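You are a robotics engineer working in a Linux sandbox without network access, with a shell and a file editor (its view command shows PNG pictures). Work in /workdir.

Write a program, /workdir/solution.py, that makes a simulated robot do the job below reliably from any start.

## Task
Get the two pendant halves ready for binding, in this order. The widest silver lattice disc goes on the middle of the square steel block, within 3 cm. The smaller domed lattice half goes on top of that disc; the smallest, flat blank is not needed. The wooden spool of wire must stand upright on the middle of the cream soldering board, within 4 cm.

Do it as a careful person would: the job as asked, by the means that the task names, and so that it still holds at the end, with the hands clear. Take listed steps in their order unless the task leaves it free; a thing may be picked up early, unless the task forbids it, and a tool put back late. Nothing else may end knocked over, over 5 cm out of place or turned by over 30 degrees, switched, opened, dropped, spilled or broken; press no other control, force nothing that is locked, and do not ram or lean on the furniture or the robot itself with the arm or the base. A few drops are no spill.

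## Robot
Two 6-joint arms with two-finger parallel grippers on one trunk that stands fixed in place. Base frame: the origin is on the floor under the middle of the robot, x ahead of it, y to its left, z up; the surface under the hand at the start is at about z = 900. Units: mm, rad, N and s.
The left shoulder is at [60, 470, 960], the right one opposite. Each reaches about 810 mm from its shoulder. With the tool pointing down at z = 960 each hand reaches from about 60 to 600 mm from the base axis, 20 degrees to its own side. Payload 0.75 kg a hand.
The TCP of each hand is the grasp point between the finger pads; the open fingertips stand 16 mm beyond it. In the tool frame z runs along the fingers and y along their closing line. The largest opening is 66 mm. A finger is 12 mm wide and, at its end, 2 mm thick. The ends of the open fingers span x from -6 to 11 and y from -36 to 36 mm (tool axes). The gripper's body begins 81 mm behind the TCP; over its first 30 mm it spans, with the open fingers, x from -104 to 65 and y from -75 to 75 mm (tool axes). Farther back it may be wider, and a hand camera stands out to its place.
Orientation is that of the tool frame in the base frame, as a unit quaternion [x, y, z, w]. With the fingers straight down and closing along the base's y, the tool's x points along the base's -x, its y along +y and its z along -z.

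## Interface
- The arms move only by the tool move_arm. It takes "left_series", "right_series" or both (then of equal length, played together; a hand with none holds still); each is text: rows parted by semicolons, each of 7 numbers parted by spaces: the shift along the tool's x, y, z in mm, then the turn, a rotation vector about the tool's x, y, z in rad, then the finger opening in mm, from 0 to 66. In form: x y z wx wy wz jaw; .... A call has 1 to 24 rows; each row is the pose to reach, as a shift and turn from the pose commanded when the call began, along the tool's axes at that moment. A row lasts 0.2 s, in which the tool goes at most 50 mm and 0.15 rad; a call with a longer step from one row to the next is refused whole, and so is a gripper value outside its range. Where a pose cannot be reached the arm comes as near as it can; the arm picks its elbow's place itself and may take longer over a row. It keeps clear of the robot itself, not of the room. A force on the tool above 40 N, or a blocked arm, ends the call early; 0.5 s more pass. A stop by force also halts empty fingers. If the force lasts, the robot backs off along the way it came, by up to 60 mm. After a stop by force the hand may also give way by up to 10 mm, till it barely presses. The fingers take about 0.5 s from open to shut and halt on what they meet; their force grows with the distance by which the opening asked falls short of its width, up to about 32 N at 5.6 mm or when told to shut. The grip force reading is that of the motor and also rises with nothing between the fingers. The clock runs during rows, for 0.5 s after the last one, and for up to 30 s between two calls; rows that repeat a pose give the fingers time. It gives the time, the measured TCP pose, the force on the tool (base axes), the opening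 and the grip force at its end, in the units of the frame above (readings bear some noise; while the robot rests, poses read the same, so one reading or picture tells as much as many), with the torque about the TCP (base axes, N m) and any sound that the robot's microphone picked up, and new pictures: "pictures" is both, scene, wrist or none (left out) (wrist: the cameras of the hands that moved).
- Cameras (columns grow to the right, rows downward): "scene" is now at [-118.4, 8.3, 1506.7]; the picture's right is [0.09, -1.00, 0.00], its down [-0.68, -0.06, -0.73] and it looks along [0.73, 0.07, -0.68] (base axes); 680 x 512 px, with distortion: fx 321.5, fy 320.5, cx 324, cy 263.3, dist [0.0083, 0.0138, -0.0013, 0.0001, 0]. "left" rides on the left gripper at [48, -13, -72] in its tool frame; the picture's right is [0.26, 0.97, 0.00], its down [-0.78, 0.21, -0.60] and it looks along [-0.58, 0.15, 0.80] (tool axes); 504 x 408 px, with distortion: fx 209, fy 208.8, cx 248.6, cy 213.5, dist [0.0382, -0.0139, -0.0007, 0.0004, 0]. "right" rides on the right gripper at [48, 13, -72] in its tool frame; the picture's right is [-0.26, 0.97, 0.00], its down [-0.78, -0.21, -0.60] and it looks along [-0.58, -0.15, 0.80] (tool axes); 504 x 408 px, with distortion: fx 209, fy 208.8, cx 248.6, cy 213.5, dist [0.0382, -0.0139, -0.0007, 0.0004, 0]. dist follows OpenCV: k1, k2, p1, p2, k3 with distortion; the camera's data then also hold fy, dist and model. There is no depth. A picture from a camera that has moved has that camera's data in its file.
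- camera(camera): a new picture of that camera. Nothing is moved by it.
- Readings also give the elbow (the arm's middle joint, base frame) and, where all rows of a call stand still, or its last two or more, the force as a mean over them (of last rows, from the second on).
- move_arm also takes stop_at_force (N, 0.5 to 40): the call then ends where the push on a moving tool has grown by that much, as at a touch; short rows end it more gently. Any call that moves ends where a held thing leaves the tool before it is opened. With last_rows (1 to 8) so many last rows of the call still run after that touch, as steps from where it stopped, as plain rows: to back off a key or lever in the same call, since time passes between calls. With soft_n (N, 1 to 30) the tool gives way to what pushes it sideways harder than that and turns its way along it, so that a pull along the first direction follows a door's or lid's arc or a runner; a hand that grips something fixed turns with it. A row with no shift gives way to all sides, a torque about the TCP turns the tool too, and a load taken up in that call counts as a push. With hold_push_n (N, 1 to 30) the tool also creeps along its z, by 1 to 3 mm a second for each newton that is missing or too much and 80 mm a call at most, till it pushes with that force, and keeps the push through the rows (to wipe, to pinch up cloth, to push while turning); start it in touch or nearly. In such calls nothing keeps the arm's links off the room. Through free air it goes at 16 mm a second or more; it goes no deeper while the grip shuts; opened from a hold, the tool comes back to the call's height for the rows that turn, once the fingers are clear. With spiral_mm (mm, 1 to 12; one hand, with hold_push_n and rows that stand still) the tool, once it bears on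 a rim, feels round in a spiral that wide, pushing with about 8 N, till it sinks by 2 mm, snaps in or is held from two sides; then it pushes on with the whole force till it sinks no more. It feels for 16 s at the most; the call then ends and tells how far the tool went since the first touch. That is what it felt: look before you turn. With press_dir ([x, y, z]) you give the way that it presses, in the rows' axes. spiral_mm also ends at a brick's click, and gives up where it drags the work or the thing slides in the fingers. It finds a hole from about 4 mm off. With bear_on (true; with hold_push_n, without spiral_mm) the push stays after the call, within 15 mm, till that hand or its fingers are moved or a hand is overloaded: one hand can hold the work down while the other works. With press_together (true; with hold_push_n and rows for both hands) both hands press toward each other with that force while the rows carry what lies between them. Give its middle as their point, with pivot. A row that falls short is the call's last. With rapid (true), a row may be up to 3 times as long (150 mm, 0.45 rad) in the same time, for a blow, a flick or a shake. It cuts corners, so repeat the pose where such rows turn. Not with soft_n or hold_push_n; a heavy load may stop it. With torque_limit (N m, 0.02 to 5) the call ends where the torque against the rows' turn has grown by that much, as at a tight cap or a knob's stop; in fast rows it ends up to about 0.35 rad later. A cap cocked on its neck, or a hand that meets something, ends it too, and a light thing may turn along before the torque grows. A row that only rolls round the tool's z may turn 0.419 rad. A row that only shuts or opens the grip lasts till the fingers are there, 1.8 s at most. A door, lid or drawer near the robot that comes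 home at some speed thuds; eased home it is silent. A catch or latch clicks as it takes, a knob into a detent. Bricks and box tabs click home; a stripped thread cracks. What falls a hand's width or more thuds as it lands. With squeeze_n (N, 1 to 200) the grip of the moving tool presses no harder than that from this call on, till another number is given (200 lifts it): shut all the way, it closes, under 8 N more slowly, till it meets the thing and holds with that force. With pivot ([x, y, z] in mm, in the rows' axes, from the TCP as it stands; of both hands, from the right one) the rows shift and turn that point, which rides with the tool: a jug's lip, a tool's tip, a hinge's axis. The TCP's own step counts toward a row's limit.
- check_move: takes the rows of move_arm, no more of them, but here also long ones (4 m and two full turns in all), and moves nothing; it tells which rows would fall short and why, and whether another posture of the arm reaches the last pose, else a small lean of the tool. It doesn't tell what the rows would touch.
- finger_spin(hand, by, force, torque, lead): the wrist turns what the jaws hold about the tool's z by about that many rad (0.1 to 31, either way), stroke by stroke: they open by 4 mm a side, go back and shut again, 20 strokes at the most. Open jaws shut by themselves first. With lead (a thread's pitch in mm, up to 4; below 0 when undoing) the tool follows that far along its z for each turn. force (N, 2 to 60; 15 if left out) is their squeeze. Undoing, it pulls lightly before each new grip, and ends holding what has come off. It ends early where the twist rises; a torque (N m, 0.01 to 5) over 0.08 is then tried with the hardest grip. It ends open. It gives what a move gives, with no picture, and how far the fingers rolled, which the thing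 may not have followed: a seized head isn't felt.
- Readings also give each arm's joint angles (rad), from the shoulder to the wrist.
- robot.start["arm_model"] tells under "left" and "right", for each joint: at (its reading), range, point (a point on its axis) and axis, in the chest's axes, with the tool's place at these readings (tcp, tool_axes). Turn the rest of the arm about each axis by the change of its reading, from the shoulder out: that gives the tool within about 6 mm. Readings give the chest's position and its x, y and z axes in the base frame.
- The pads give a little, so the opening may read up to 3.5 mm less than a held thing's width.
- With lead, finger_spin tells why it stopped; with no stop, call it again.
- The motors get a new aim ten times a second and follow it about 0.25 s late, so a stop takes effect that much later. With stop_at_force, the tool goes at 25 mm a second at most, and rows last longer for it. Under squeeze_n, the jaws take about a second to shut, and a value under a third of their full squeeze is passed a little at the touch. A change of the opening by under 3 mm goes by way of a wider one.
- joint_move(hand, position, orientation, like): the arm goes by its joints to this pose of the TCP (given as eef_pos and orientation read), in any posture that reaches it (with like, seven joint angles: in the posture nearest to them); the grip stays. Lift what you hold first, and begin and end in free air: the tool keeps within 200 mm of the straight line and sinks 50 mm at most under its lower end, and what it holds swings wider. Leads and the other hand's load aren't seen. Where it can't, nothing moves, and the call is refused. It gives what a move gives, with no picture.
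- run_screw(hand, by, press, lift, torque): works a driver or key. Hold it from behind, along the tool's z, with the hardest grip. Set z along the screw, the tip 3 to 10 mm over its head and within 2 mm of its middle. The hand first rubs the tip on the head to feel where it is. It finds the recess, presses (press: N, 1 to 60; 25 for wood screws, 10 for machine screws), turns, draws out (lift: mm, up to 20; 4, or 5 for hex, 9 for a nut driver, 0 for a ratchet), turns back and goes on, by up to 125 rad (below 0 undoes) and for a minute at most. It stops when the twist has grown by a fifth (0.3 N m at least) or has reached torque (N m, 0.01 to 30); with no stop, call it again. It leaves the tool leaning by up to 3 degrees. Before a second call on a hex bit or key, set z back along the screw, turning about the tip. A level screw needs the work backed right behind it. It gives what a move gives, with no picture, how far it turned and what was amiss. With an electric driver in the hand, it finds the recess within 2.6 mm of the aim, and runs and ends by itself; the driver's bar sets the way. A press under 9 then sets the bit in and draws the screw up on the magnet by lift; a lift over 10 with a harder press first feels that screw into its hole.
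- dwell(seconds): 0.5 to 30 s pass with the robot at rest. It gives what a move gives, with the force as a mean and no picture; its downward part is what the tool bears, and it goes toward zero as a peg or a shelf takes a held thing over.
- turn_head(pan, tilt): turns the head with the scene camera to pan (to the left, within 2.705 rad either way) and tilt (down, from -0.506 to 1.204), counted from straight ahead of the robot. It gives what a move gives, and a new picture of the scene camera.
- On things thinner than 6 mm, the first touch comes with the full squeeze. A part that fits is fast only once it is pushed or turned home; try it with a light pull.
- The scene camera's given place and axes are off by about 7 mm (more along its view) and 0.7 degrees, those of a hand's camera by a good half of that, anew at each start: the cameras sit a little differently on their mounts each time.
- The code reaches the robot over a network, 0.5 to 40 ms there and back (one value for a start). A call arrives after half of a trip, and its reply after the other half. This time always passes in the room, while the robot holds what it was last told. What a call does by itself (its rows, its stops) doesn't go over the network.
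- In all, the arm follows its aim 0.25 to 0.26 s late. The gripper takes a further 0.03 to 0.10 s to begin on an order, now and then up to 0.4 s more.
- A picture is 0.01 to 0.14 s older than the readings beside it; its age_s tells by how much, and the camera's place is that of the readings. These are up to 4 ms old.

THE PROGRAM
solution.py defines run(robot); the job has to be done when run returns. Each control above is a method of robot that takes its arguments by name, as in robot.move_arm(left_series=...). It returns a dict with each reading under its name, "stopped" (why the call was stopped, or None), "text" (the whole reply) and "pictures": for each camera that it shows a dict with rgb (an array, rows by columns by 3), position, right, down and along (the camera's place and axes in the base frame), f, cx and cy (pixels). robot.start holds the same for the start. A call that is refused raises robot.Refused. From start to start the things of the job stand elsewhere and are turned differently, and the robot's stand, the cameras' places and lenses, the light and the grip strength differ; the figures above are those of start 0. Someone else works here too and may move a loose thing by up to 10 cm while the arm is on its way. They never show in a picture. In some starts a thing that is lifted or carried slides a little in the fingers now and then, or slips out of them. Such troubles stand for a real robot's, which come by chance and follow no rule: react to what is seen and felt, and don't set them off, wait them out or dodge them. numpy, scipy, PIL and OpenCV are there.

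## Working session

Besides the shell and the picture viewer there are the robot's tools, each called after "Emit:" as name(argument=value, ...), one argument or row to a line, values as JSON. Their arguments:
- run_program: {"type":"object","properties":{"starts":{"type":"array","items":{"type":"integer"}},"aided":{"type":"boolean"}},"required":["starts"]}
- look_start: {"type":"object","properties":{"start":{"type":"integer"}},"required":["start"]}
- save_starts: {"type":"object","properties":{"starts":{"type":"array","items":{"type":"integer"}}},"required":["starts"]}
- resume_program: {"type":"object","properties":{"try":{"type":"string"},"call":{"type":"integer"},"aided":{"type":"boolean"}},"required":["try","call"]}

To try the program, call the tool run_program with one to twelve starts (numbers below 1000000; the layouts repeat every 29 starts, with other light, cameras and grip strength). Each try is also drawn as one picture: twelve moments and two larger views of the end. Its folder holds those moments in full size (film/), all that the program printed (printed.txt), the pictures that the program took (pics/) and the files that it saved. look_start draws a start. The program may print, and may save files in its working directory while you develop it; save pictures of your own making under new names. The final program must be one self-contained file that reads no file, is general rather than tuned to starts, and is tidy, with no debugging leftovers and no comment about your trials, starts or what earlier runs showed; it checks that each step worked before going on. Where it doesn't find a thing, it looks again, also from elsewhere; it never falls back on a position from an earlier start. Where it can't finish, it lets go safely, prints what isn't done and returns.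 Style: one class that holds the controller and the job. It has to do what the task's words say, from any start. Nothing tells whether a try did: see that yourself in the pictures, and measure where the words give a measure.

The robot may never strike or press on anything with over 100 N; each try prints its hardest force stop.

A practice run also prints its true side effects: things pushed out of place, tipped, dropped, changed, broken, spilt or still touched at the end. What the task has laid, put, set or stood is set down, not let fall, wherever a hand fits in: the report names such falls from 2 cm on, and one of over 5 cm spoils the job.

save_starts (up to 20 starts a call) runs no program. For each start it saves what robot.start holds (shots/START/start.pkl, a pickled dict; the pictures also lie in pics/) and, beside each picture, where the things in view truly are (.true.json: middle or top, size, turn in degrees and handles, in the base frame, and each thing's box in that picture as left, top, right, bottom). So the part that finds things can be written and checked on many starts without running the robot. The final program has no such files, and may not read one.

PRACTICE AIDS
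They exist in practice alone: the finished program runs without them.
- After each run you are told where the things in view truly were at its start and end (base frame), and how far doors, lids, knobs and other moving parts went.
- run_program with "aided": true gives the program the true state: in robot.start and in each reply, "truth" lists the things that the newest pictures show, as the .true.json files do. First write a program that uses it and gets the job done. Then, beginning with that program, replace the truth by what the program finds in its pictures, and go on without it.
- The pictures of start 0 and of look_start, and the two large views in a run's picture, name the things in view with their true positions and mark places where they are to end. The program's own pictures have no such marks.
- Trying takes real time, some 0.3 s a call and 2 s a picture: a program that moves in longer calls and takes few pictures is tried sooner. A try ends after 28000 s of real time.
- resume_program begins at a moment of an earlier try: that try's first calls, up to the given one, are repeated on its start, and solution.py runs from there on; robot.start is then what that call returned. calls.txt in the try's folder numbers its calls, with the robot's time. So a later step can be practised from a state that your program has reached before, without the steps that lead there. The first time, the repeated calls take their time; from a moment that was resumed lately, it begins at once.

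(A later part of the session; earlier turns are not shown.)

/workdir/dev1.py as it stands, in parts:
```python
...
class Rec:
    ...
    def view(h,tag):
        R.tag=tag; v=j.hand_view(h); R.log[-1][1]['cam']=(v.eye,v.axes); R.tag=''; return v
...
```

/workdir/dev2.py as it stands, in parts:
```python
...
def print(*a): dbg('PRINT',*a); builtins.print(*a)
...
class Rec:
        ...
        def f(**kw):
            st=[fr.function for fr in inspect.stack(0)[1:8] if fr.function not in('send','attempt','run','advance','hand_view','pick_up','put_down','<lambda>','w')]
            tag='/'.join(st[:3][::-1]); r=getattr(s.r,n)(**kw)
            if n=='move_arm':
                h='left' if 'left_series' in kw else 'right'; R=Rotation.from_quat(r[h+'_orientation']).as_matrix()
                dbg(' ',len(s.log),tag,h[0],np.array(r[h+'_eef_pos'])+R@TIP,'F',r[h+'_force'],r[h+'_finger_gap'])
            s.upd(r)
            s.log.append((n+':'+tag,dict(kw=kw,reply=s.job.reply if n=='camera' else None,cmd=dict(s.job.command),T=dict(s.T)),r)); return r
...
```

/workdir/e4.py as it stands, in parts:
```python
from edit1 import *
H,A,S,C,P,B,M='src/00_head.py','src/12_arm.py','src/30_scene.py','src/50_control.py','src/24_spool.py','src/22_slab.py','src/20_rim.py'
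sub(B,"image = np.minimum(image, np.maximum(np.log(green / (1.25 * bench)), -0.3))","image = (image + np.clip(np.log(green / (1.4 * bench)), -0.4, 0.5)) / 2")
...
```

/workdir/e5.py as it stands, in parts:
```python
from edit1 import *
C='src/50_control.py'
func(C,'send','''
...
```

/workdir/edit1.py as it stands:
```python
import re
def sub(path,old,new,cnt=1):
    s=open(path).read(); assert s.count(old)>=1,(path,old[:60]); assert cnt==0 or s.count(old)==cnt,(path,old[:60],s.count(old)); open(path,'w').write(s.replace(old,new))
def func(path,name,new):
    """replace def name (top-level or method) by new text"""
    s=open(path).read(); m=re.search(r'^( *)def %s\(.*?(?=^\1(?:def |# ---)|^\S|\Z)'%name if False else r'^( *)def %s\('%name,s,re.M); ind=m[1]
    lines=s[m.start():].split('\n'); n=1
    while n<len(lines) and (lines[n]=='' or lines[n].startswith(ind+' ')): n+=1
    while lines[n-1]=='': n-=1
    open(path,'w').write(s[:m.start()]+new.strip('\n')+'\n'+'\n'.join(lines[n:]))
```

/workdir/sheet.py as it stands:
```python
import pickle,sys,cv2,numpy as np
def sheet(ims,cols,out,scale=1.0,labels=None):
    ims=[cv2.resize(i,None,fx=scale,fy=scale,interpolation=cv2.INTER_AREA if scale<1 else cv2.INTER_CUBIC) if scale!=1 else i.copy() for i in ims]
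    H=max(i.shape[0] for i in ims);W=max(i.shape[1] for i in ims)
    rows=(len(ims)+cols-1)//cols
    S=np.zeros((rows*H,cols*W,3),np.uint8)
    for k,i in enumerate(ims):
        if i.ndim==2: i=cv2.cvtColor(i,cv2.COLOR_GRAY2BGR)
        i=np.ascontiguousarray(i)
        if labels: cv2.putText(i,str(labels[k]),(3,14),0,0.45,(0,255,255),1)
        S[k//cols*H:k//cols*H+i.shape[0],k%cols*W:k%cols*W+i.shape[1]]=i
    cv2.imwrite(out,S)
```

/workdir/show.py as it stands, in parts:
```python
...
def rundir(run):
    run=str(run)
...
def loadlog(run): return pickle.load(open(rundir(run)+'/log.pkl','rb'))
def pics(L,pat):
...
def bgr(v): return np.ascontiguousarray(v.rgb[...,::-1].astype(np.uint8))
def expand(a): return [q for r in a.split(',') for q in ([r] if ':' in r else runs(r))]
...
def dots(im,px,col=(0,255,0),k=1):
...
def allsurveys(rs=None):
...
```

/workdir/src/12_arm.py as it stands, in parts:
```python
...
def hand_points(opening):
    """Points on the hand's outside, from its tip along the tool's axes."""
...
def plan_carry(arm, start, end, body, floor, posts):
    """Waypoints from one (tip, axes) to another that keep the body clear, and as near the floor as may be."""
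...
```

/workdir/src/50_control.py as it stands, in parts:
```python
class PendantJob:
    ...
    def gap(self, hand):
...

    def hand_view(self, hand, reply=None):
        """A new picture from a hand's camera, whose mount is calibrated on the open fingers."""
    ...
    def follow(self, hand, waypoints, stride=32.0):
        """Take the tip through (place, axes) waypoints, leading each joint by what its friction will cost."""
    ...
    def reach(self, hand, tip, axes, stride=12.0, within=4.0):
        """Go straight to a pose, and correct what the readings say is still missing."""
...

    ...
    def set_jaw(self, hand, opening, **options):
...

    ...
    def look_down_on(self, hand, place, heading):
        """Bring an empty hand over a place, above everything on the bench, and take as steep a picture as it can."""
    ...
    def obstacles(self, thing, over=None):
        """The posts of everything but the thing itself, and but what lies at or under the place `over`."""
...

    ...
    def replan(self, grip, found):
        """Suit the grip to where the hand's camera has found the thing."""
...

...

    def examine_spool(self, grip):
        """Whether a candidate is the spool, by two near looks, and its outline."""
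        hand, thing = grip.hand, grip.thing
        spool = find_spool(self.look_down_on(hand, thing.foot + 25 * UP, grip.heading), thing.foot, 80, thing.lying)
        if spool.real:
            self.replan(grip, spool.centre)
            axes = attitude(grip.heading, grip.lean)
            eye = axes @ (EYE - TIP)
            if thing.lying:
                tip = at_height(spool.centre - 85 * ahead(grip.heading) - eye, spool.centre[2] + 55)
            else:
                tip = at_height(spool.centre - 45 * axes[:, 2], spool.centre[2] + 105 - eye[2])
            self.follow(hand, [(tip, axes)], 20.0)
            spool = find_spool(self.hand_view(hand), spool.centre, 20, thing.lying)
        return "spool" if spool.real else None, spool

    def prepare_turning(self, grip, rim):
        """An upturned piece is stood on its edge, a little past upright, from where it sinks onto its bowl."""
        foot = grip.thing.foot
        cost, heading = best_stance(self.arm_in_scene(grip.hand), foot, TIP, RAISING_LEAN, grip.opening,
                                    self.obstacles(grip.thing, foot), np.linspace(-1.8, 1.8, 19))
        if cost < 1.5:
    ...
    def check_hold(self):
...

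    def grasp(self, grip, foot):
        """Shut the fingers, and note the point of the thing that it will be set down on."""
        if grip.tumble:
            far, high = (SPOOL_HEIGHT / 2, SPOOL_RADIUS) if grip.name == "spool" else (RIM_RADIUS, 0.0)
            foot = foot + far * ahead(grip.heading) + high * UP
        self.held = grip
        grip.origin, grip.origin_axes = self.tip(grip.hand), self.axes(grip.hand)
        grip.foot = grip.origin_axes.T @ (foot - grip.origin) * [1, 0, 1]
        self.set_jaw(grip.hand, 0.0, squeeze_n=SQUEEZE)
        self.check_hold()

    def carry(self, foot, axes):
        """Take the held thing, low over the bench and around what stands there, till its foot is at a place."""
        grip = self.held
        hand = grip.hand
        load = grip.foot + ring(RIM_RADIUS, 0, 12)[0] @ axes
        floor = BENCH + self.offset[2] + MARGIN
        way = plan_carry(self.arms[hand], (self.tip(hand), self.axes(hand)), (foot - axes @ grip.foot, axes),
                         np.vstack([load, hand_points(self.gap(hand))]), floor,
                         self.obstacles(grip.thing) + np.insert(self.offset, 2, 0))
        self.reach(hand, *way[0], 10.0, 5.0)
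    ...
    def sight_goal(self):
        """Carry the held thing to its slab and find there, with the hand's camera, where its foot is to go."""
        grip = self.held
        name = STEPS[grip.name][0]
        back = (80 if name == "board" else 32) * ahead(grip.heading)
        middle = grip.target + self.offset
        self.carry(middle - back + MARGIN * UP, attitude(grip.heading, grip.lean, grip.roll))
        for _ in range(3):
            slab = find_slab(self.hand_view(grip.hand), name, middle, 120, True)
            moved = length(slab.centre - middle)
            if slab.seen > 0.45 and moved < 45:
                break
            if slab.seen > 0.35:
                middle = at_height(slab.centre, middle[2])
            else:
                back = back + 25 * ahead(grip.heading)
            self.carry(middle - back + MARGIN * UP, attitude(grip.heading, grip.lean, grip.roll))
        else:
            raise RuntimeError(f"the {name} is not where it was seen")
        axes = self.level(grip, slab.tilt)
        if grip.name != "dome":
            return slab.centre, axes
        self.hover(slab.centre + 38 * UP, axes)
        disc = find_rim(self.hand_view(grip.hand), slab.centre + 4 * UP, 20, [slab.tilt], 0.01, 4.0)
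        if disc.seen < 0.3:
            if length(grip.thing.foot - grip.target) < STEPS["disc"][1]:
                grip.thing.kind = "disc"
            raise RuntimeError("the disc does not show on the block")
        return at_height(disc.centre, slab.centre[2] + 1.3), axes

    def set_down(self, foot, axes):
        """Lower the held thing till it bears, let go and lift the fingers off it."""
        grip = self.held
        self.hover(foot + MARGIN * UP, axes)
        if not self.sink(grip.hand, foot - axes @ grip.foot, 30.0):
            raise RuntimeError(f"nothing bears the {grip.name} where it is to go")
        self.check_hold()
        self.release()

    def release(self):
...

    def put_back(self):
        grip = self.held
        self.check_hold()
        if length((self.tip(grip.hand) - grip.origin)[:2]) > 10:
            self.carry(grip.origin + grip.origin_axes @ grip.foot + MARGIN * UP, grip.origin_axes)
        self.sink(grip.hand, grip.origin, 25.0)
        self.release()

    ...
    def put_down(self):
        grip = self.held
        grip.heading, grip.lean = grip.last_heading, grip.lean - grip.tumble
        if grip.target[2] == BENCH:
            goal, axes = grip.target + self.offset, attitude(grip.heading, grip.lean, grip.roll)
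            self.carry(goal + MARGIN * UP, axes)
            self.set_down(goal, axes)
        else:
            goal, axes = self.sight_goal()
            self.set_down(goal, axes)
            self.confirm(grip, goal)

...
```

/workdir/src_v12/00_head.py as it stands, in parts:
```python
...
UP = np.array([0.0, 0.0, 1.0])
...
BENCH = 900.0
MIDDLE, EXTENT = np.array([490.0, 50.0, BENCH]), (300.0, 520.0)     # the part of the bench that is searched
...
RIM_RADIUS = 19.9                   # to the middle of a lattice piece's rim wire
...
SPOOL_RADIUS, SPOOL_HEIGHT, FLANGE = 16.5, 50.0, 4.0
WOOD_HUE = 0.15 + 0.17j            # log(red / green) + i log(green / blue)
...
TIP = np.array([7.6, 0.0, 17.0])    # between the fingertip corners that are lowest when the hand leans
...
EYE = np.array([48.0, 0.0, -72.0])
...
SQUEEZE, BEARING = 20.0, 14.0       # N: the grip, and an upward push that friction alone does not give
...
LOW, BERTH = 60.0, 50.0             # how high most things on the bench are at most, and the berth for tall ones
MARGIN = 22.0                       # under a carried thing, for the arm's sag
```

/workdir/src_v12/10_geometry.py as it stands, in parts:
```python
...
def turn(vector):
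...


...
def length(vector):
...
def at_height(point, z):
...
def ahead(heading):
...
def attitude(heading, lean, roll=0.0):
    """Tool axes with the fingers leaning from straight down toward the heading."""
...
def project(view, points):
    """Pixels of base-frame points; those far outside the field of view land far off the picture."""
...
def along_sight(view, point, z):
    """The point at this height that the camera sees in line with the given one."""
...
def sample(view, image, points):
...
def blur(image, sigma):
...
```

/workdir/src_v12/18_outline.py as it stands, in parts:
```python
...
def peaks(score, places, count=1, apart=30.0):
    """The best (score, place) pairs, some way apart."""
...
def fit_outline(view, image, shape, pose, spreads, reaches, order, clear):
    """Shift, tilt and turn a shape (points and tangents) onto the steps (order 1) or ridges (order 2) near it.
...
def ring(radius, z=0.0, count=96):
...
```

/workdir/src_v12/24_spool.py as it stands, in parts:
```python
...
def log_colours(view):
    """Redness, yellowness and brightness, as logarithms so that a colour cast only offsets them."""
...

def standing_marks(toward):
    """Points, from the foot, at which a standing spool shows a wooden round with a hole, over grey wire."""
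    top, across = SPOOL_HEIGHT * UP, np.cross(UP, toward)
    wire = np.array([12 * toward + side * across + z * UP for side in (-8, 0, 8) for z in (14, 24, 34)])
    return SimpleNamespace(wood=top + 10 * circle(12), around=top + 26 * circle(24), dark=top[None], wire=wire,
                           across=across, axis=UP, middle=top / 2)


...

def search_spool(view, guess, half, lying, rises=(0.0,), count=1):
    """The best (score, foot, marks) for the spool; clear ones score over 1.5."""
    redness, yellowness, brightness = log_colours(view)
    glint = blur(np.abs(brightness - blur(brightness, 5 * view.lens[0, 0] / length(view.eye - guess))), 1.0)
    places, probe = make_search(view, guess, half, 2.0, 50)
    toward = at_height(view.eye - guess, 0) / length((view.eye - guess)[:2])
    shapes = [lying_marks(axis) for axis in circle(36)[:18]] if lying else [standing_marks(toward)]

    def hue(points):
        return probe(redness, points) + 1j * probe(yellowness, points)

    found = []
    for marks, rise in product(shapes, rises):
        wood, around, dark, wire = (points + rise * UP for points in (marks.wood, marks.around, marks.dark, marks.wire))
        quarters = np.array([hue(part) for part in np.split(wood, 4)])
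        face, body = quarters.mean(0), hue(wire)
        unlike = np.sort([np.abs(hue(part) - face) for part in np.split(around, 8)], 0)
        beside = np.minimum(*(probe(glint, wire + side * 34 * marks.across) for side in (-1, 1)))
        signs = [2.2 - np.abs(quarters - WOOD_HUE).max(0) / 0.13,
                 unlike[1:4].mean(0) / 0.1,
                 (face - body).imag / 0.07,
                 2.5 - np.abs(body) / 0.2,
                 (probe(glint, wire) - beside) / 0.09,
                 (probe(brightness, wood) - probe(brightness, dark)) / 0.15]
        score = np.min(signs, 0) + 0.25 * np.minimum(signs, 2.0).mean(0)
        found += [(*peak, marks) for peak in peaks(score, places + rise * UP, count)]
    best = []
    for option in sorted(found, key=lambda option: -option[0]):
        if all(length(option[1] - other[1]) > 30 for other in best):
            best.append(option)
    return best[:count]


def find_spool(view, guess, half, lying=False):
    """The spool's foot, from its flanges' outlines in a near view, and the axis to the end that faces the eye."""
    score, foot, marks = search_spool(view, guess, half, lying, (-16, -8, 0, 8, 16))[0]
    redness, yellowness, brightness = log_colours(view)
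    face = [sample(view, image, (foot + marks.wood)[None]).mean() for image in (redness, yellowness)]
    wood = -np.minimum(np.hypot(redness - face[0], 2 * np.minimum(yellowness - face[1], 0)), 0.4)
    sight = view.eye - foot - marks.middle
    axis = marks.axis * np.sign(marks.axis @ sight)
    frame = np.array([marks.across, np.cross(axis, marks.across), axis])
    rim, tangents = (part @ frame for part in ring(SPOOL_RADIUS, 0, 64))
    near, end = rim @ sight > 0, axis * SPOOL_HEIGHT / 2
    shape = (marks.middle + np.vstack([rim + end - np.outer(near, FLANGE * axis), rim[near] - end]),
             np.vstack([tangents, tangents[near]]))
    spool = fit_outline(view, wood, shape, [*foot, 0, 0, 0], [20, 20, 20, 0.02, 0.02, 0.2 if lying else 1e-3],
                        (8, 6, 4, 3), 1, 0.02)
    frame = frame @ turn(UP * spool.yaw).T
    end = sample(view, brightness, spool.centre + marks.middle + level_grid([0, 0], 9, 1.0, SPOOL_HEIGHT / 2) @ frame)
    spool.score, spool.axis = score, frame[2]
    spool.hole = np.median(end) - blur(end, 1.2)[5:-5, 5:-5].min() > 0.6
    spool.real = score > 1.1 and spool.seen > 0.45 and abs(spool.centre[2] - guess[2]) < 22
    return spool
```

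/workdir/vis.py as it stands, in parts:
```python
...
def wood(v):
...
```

View /workdir/v/a.png

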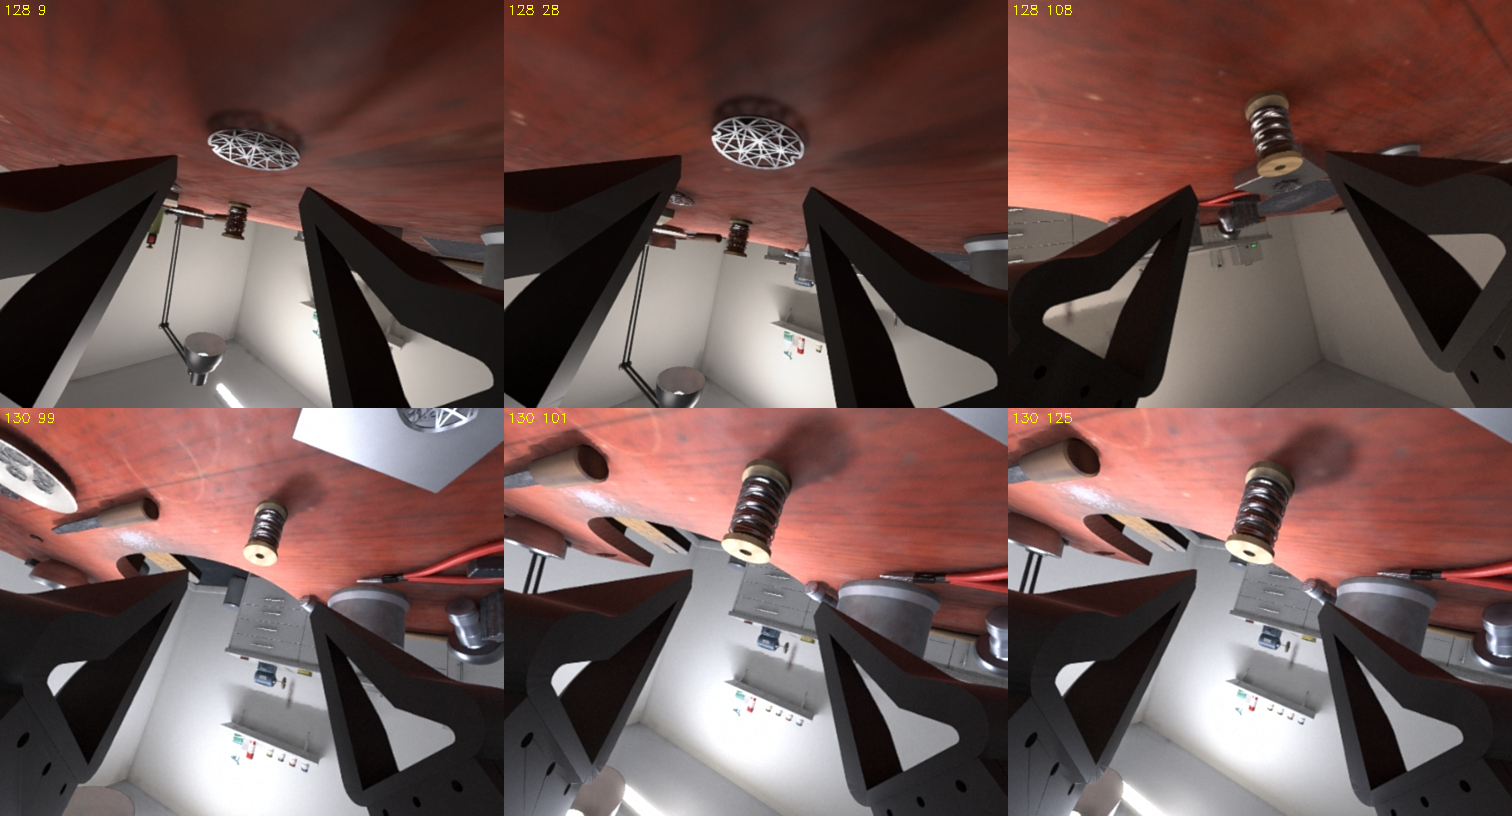

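```bash
cd /workdir && cp -r src src_v13 && python3 - <<'EOF'
from edit1 import *
C='src/50_control.py'
sub('src/00_head.py',"MARGIN = 22.0                       # under a carried thing, for the arm's sag",
"MARGIN = 22.0                       # under a carried thing, for the arm's sag\nSLIDES = {\"disc\": 0.0, \"dome\": 0.0, \"spool\": 10.0}          # more of it for what may slide down in the fingers")
func(C,'grasp','''
    def grasp(self, grip, foot):
        """Shut the fingers, and note the point of the thing that it will be set down on."""
        if grip.tumble:
            far, high = (SPOOL_HEIGHT / 2, SPOOL_RADIUS) if grip.name == "spool" else (RIM_RADIUS, 0.0)
            foot = foot + far * ahead(grip.heading) + high * UP
        self.held = grip
        grip.origin, grip.origin_axes = self.tip(grip.hand), self.axes(grip.hand)
        grip.foot = grip.origin_axes.T @ (foot - grip.origin) * [1, 0, 1]
        try:
            self.set_jaw(grip.hand, 0.0, squeeze_n=SQUEEZE)
            self.check_hold()
        except RuntimeError:
            self.release()
            raise

    def tip_over(self, place, axes):
        """Where the tip is when the held thing hangs clear above a place."""
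        return place + (MARGIN + SLIDES[self.held.name]) * UP - axes @ self.held.foot
''')
func(C,'carry','''
    def carry(self, place, axes):
        """Take the held thing, low over the bench and around what stands there, till it hangs over a place."""
        grip = self.held
        hand = grip.hand
        load = grip.foot + ring(RIM_RADIUS, -SLIDES[grip.name], 12)[0] @ axes
        floor = BENCH + self.offset[2] + MARGIN
        way = plan_carry(self.arms[hand], (self.tip(hand), self.axes(hand)), (self.tip_over(place, axes), axes),
                         np.vstack([load, hand_points(self.gap(hand))]), floor,
                         self.obstacles(grip.thing) + np.insert(self.offset, 2, 0))
        self.reach(hand, *way[0], 10.0, 5.0)
        self.check_hold()
        self.follow(hand, way[1:], 16.0)
        self.reach(hand, *way[-1], 10.0, 6.0)
        self.check_hold()
''')
func(C,'hover','''
    def hover(self, place, axes):
        self.reach(self.held.hand, self.tip_over(place, axes), axes)
        self.check_hold()
''')
sub(C,'self.carry(middle - back + MARGIN * UP, ','self.carry(middle - back, ',2)
sub(C,'self.hover(slab.centre + 38 * UP, axes)','self.hover(slab.centre + 16 * UP, axes)')
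sub(C,'self.hover(foot + MARGIN * UP, axes)','self.hover(foot, axes)')
sub(C,'grip.origin_axes @ grip.foot + MARGIN * UP, grip.origin_axes)','grip.origin_axes @ grip.foot, grip.origin_axes)')
sub(C,'self.carry(goal + MARGIN * UP, axes)','self.carry(goal, axes)')
func(C,'examine_spool','''
    def examine_spool(self, grip):
        """Whether a candidate is the spool, and its outline once two near looks in a row agree on its place."""
        hand, thing = grip.hand, grip.thing
        spool = find_spool(self.look_down_on(hand, thing.foot + 25 * UP, grip.heading), thing.foot, 80, thing.lying)
        for _ in range(3):
            if not spool.real:
                break
            self.replan(grip, spool.centre)
            axes = attitude(grip.heading, grip.lean)
            eye = axes @ (EYE - TIP)
            if thing.lying:
                tip = at_height(spool.centre - 85 * ahead(grip.heading) - eye, spool.centre[2] + 55)
            else:
                tip = at_height(spool.centre - 45 * axes[:, 2], spool.centre[2] + 105 - eye[2])
            self.follow(hand, [(tip, axes)], 20.0)
            before, spool = spool, find_spool(self.hand_view(hand), spool.centre, 20, thing.lying)
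            if spool.real and length(spool.centre - before.centre) < 14:
                return "spool", spool
        return None, spool
''')
S='src/24_spool.py'
sub(S,'''    spool = fit_outline(view, wood, shape, [*foot, 0, 0, 0], [20, 20, 20, 0.02, 0.02, 0.2 if lying else 1e-3],
                        (8, 6, 4, 3), 1, 0.02)
''','''    top = marks.wood.mean(0)
    feet = [along_sight(view, foot + top, z + top[2]) - top for z in (foot[2], guess[2] - 8, guess[2], guess[2] + 8)]
    spool = max((fit_outline(view, wood, shape, [*place, 0, 0, 0], [20, 20, 20, 0.02, 0.02, 0.2 if lying else 1e-3],
                             (8, 6, 4, 3), 1, 0.02) for place in feet), key=lambda fit: fit.seen)
''')
EOF
grep -n MARGIN src/*.py; cat lib.py | head -20; bash build.sh dev2.py
cat > t42.py <<'EOF'
from show import *
import re
old={}; exec(''.join(open(f).read() for f in sorted(glob.glob('src_v13/*.py'))),old)
from multiprocessing import Pool
def one(r):
    L=loadlog(r); D=open(rundir(r)+'/debug.txt').read().split('\n'); out=[]; lying=False; prev=None
    for k,l in enumerate(D):
        if 'plan_lying' in l: lying=True
        if 'plan_grip spool' in l: lying=False
        m=re.match(r'\s+(\d+) picture',l)
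        if m: i=int(m[1])
        m=re.search(r'find_spool \[(.*?)\]',l)
        if m:
            c=np.array(m[1].split(),float); v=next(pics(L,str(i)))
            second=not v.tag.endswith('look_down_on')
            g=prev if second else at_height(c+[4,3,0],914 if 'confirm' in v.tag else 900); prev=c
            a=old['find_spool'](v,g,20,lying); b=find_spool(v,g,20,lying)
            if length(a.centre-b.centre)>2 or a.real!=b.real or b.seen<0.66: out.append(f'{r} {i} {"Y" if lying else "S"} {second} {a.centre.round()} {a.seen:.2f} -> {b.centre.round()} {b.seen:.2f} sc {b.score:.2f} {b.real}')
    return out
with Pool(4) as p:
    for o in p.map(one,expand('14,17,19')):
        for l in o: print(l)
EOF
time python3 t42.py
```

```text
src/00_head.py:50:MARGIN = 22.0                       # under a carried thing, for the arm's sag
src/12_arm.py:104:    rise = posts[:, 3] + MARGIN - points[:, 2:]
src/50_control.py:373:        return place + (MARGIN + SLIDES[self.held.name]) * UP - axes @ self.held.foot
src/50_control.py:380:        floor = BENCH + self.offset[2] + MARGIN
import glob
exec(''.join(open(f).read() for f in sorted(glob.glob('/workdir/src/*.py'))))
import pickle, time, sys
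from sheet import sheet
np.set_printoptions(precision=1,suppress=True,linewidth=200)
unused ['NAMES'] long []
missing attrs [] unused methods []
17:119 77 S True [645.  68. 907.] 0.36 -> [645.  68. 907.] 0.36 sc -0.03 False
17:123 180 Y True [415. 126. 900.] 0.65 -> [415. 126. 900.] 0.65 sc 2.44 True
19:130 101 S True [650.  43. 897.] 0.60 -> [650.  43. 897.] 0.62 sc 1.50 True
19:130 125 S True [679.  34. 874.] 0.45 -> [679.  34. 874.] 0.45 sc 1.47 False
19:132 93 S False [679.  87. 899.] 0.64 -> [679.  87. 899.] 0.64 sc 2.34 True
real	0m23.027s
user	0m42.354s
sys	0m1.798s
```

```bash
cd /workdir && cat > t43.py <<'EOF'
from show import *
import lib
ims=[];lab=[]
fo=lib.fit_outline
rec=[]
def spy(view,image,shape,pose,*a):
    r=fo(view,image,shape,pose,*a); rec.append((image,shape,pose,r)); return r
lib.fit_outline=spy
for r,i,g in (('19:130',125,[662.4,51.8,896.1]),('19:130',101,[656.4,46.8,896.2]),('19:132',93,[679,87,899])):
    v=next(pics(loadlog(r),str(i))); rec.clear(); s=lib.find_spool(v,np.array(g),20)
    print([(np.round(p[:3]),f.centre.round(),round(f.seen,2)) for _,_,p,f in rec])
    red,yel,br=log_colours(v); m=standing_marks(ahead(0))
    print('face',[sample(v,x,(s.centre+m.wood)[None]).mean().round(2) for x in (red,yel)])
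    w,shape=rec[0][:2]; c=project(v,s.centre+25*UP).astype(int); sl=np.s_[c[1]-65:c[1]+65,c[0]-50:c[0]+50]
    for im in (bgr(v),cv2.cvtColor(((w+0.4)*637).astype(np.uint8),cv2.COLOR_GRAY2BGR)):
        im=cv2.resize(im[sl],None,fx=3,fy=3,interpolation=cv2.INTER_CUBIC)
        ims.append(im); lab.append(f'{r} {i}')
    dots(ims[-2],project(v,s.centre+shape[0]@turn([*s.tilt,0]).T)-[c[0]-50,c[1]-65],k=3)
sheet(ims,6,'v/a.png',0.85,labels=lab)
EOF
python3 t43.py
```

```text
[(array([662.,  50., 888.]), array([679.,  34., 874.]), 0.45), (array([662.,  50., 888.]), array([679.,  34., 874.]), 0.45), (array([646.,  59., 896.]), array([643.,  68., 903.]), 0.17), (array([629.,  68., 904.]), array([624.,  69., 910.]), 0.27)]
face [np.float32(0.28), np.float32(0.14)]
[(array([664.,  33., 888.]), array([650.,  43., 897.]), 0.6), (array([664.,  33., 888.]), array([650.,  43., 897.]), 0.6), (array([647.,  44., 896.]), array([650.,  43., 897.]), 0.6), (array([629.,  55., 904.]), array([650.,  43., 897.]), 0.62)]
face [np.float32(0.02), np.float32(0.1)]
[(array([677.,  87., 899.]), array([679.,  87., 899.]), 0.64), (array([688.,  82., 891.]), array([679.,  87., 898.]), 0.64), (array([677.,  87., 899.]), array([679.,  87., 899.]), 0.64), (array([666.,  92., 907.]), array([679.,  87., 899.]), 0.64)]
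face [np.float32(0.15), np.float32(0.19)]
```

View /workdir/v/a.png

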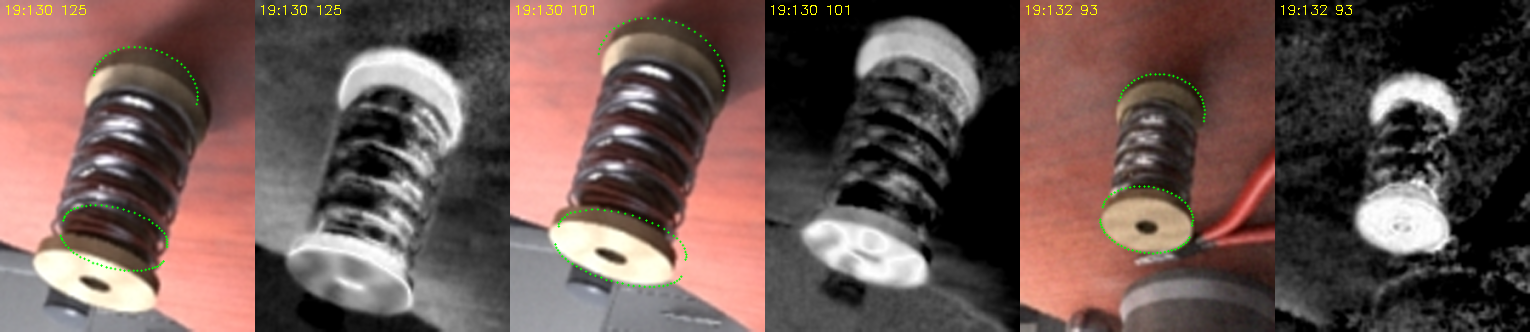

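```bash
cd /workdir && cp src_v13/24_spool.py src/24_spool.py && python3 - <<'EOF'
from edit1 import *
S='src/24_spool.py'
sub(S,'''def standing_marks(toward):''','''def spool_colours(view):
    """The log colours, in which overexposed pixels, whose hue is lost, pass for wood."""
    redness, yellowness, brightness = log_colours(view)
    lost = np.clip((blur(view.rgb[..., :2].min(-1), 0.6) - 205) / 30, 0, 1)
    return redness + lost * (WOOD_HUE.real - redness), yellowness + lost * (WOOD_HUE.imag - yellowness), brightness


def standing_marks(toward):''')
sub(S,'''    redness, yellowness, brightness = log_colours(view)
    glint''','''    redness, yellowness, brightness = spool_colours(view)
    glint''')
sub(S,'''def find_spool(view, guess, half, lying=False):
    """The spool's foot, from its flanges' outlines in a near view, and the axis to the end that faces the eye."""
    score, foot, marks = search_spool(view, guess, half, lying, (-16, -8, 0, 8, 16))[0]
    redness, yellowness, brightness = log_colours(view)
''','''def fit_spool(view, score, foot, marks, lying):
    """The spool's foot, from its flanges' outlines in a near view, and the axis to the end that faces the eye."""
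    redness, yellowness, brightness = spool_colours(view)
''')
sub(S,'''    spool.real = score > 1.1 and spool.seen > 0.45 and abs(spool.centre[2] - guess[2]) < 22
    return spool
''','''    return spool


def find_spool(view, guess, half, lying=False):
    """The best of the spools fitted at several heights, and whether it shows well enough to be real."""
    fits = [fit_spool(view, *search_spool(view, guess + rise * UP, half, lying)[0], lying)
            for rise in (-16, -8, 0, 8, 16)]
    for spool in fits:
        spool.real = spool.score > 1.1 and spool.seen > 0.45 and abs(spool.centre[2] - guess[2]) < 22
    return max(fits, key=lambda spool: (spool.real, spool.seen))
''')
sub(S,'lying, rises=(0.0,), count=1):','lying, count=1):')
sub(S,'''    for marks, rise in product(shapes, rises):
        wood, around, dark, wire = (points + rise * UP for points in (marks.wood, marks.around, marks.dark, marks.wire))
''','''    for marks in shapes:
        wood, around, dark, wire = marks.wood, marks.around, marks.dark, marks.wire
''')
sub(S,'peaks(score, places + rise * UP, count)','peaks(score, places, count)')
EOF
bash build.sh dev2.py; nproc
cat > t42.py <<'EOF'
from show import *
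import re
old={}; exec(''.join(open(f).read() for f in sorted(glob.glob('src_v13/*.py'))),old)
from multiprocessing import Pool
def one(r):
    L=loadlog(r); D=open(rundir(r)+'/debug.txt').read().split('\n'); out=[]; lying=False; prev=None
    for k,l in enumerate(D):
        if 'plan_lying' in l: lying=True
        if 'plan_grip spool' in l: lying=False
        m=re.match(r'\s+(\d+) picture',l)
        if m: i=int(m[1])
        m=re.search(r'find_spool \[(.*?)\]',l)
        if m:
            c=np.array(m[1].split(),float); v=next(pics(L,str(i)))
            second=not v.tag.endswith('look_down_on')
            g=prev if second else at_height(c+[4,3,0],914 if 'confirm' in v.tag else 900); prev=c
            rgb=v.rgb; ref=None; half=20 if second else 30 if 'confirm' in v.tag else 80
            for gain in (1,1.4,0.6):
                v.rgb=np.minimum(rgb*gain,255)
                a=old['find_spool'](v,g,half,lying); t=time.process_time(); b=find_spool(v,g,half,lying); t=time.process_time()-t
                ref=ref or b
                bad=lambda s: s.real!=ref.real or (s.real and length(s.centre-ref.centre)>4)
                out.append((gain,bad(a),bad(b),t,f'{r} {i} g{gain} {"Y" if lying else "S"} {second} {a.centre.round()} {a.seen:.2f} {a.score:.2f} -> {b.centre.round()} {b.seen:.2f} sc {b.score:.2f} {b.real}' if bad(b) or (gain==1 and (bad(a) or b.seen<0.66)) else None))
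    return out
with Pool(4) as p: O=sum(p.map(one,expand('14,17,19')),[])
for o in O:
    if o[4]: print(o[4])
for g in (1,1.4,0.6): print(g,len(O)//3,'bad old',sum(o[1] for o in O if o[0]==g),'new',sum(o[2] for o in O if o[0]==g))
print(max(o[3] for o in O),np.mean([o[3] for o in O]))
EOF
time python3 t42.py
```

```text
unused ['NAMES'] long []
missing attrs [] unused methods []
2
14:101 91 g0.6 S True [649.  43. 898.] 0.69 2.05 -> [649.  43. 898.] 0.69 sc 2.05 True
14:105 86 g1 S True [537. -61. 898.] 0.59 2.07 -> [537. -61. 898.] 0.65 sc 2.06 True
14:108 254 g1.4 S False [321. -12. 914.] 0.97 2.33 -> [322. -14. 908.] 0.88 sc 1.22 True
17:116 120 g1.4 S False [399.  66. 913.] 0.96 2.12 -> [399.  64. 907.] 0.78 sc 1.14 True
17:119 77 g1 S True [645.  68. 907.] 0.36 -0.03 -> [645.  68. 907.] 0.36 sc -0.03 False
17:123 240 g1.4 S False [354. -90. 918.] 0.89 2.38 -> [356. -93. 913.] 0.81 sc 1.23 True
19:130 99 g1.4 S False [668.  23. 863.] 0.23 0.91 -> [661.  45. 890.] 0.43 sc 1.17 False
19:130 123 g1.4 S False [679.  58. 871.] 0.21 0.94 -> [680.  44. 875.] 0.47 sc 1.21 False
19:130 125 g1 S True [679.  34. 874.] 0.45 1.47 -> [658.  48. 896.] 0.79 sc 2.44 True
19:130 125 g0.6 S True [679.  34. 873.] 0.46 1.52 -> [655.  48. 898.] 0.56 sc 0.83 False
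19:132 93 g1 S False [679.  87. 899.] 0.64 2.34 -> [679.  87. 899.] 0.64 sc 2.33 True
19:132 95 g1.4 S True [682.  85. 898.] 0.61 1.49 -> [677.  87. 901.] 0.65 sc 1.45 True
1 132 bad old 1 new 0
1.4 132 bad old 13 new 6
0.6 132 bad old 3 new 2
1.8210943939999993 0.4349565461868688
real	1m51.159s
user	3m35.998s
sys	0m2.134s
```

```bash
cd /workdir && cat > t44.py <<'EOF'
from show import *
old={}; exec(''.join(open(f).read() for f in sorted(glob.glob('src_v13/*.py'))),old)
from multiprocessing import Pool
def one(r):
    out=[]
    for v in allsurveys([r]):
        a=old['search_spool'](v,MIDDLE,EXTENT,False,count=3); b=search_spool(v,MIDDLE,EXTENT,False,count=3)
        out.append((v.name,a[0][0],a[1][0],b[0][0],b[1][0],length(a[0][1]-b[0][1])))
    return out
with Pool(2) as p: O=sum(p.map(one,expand('9,11,14,17,19')),[])
A=np.array([o[1:] for o in O]); np.set_printoptions(precision=2); print(len(A),A.min(0),A.mean(0),A.max(0))
for o in O:
    if o[3]<1.65 or o[4]>1.3 or o[5]>8: print(o[0],np.array(o[1:]))
EOF
time python3 t44.py
```

```text
120 [1.04 0.63 1.04 0.63 0.  ] [2.07 0.97 2.07 0.97 0.13] [2.51 1.38 2.51 1.38 4.  ]
9:1.233 [1.04 1.03 1.04 1.03 0.  ]
9:8.222 [1.07 0.94 1.07 0.94 0.  ]
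11:16.121 [1.63 0.84 1.63 0.84 0.  ]
11:22.149 [2.24 1.31 2.24 1.31 0.  ]
17:116.4 [1.57 1.01 1.57 1.01 0.  ]
17:118.3 [2.45 1.33 2.45 1.33 0.  ]
17:118.107 [2.08 1.38 2.08 1.38 0.  ]
19:124.3 [1.55 0.93 1.55 0.93 0.  ]
real	0m42.146s
user	0m59.759s
sys	0m19.278s
```

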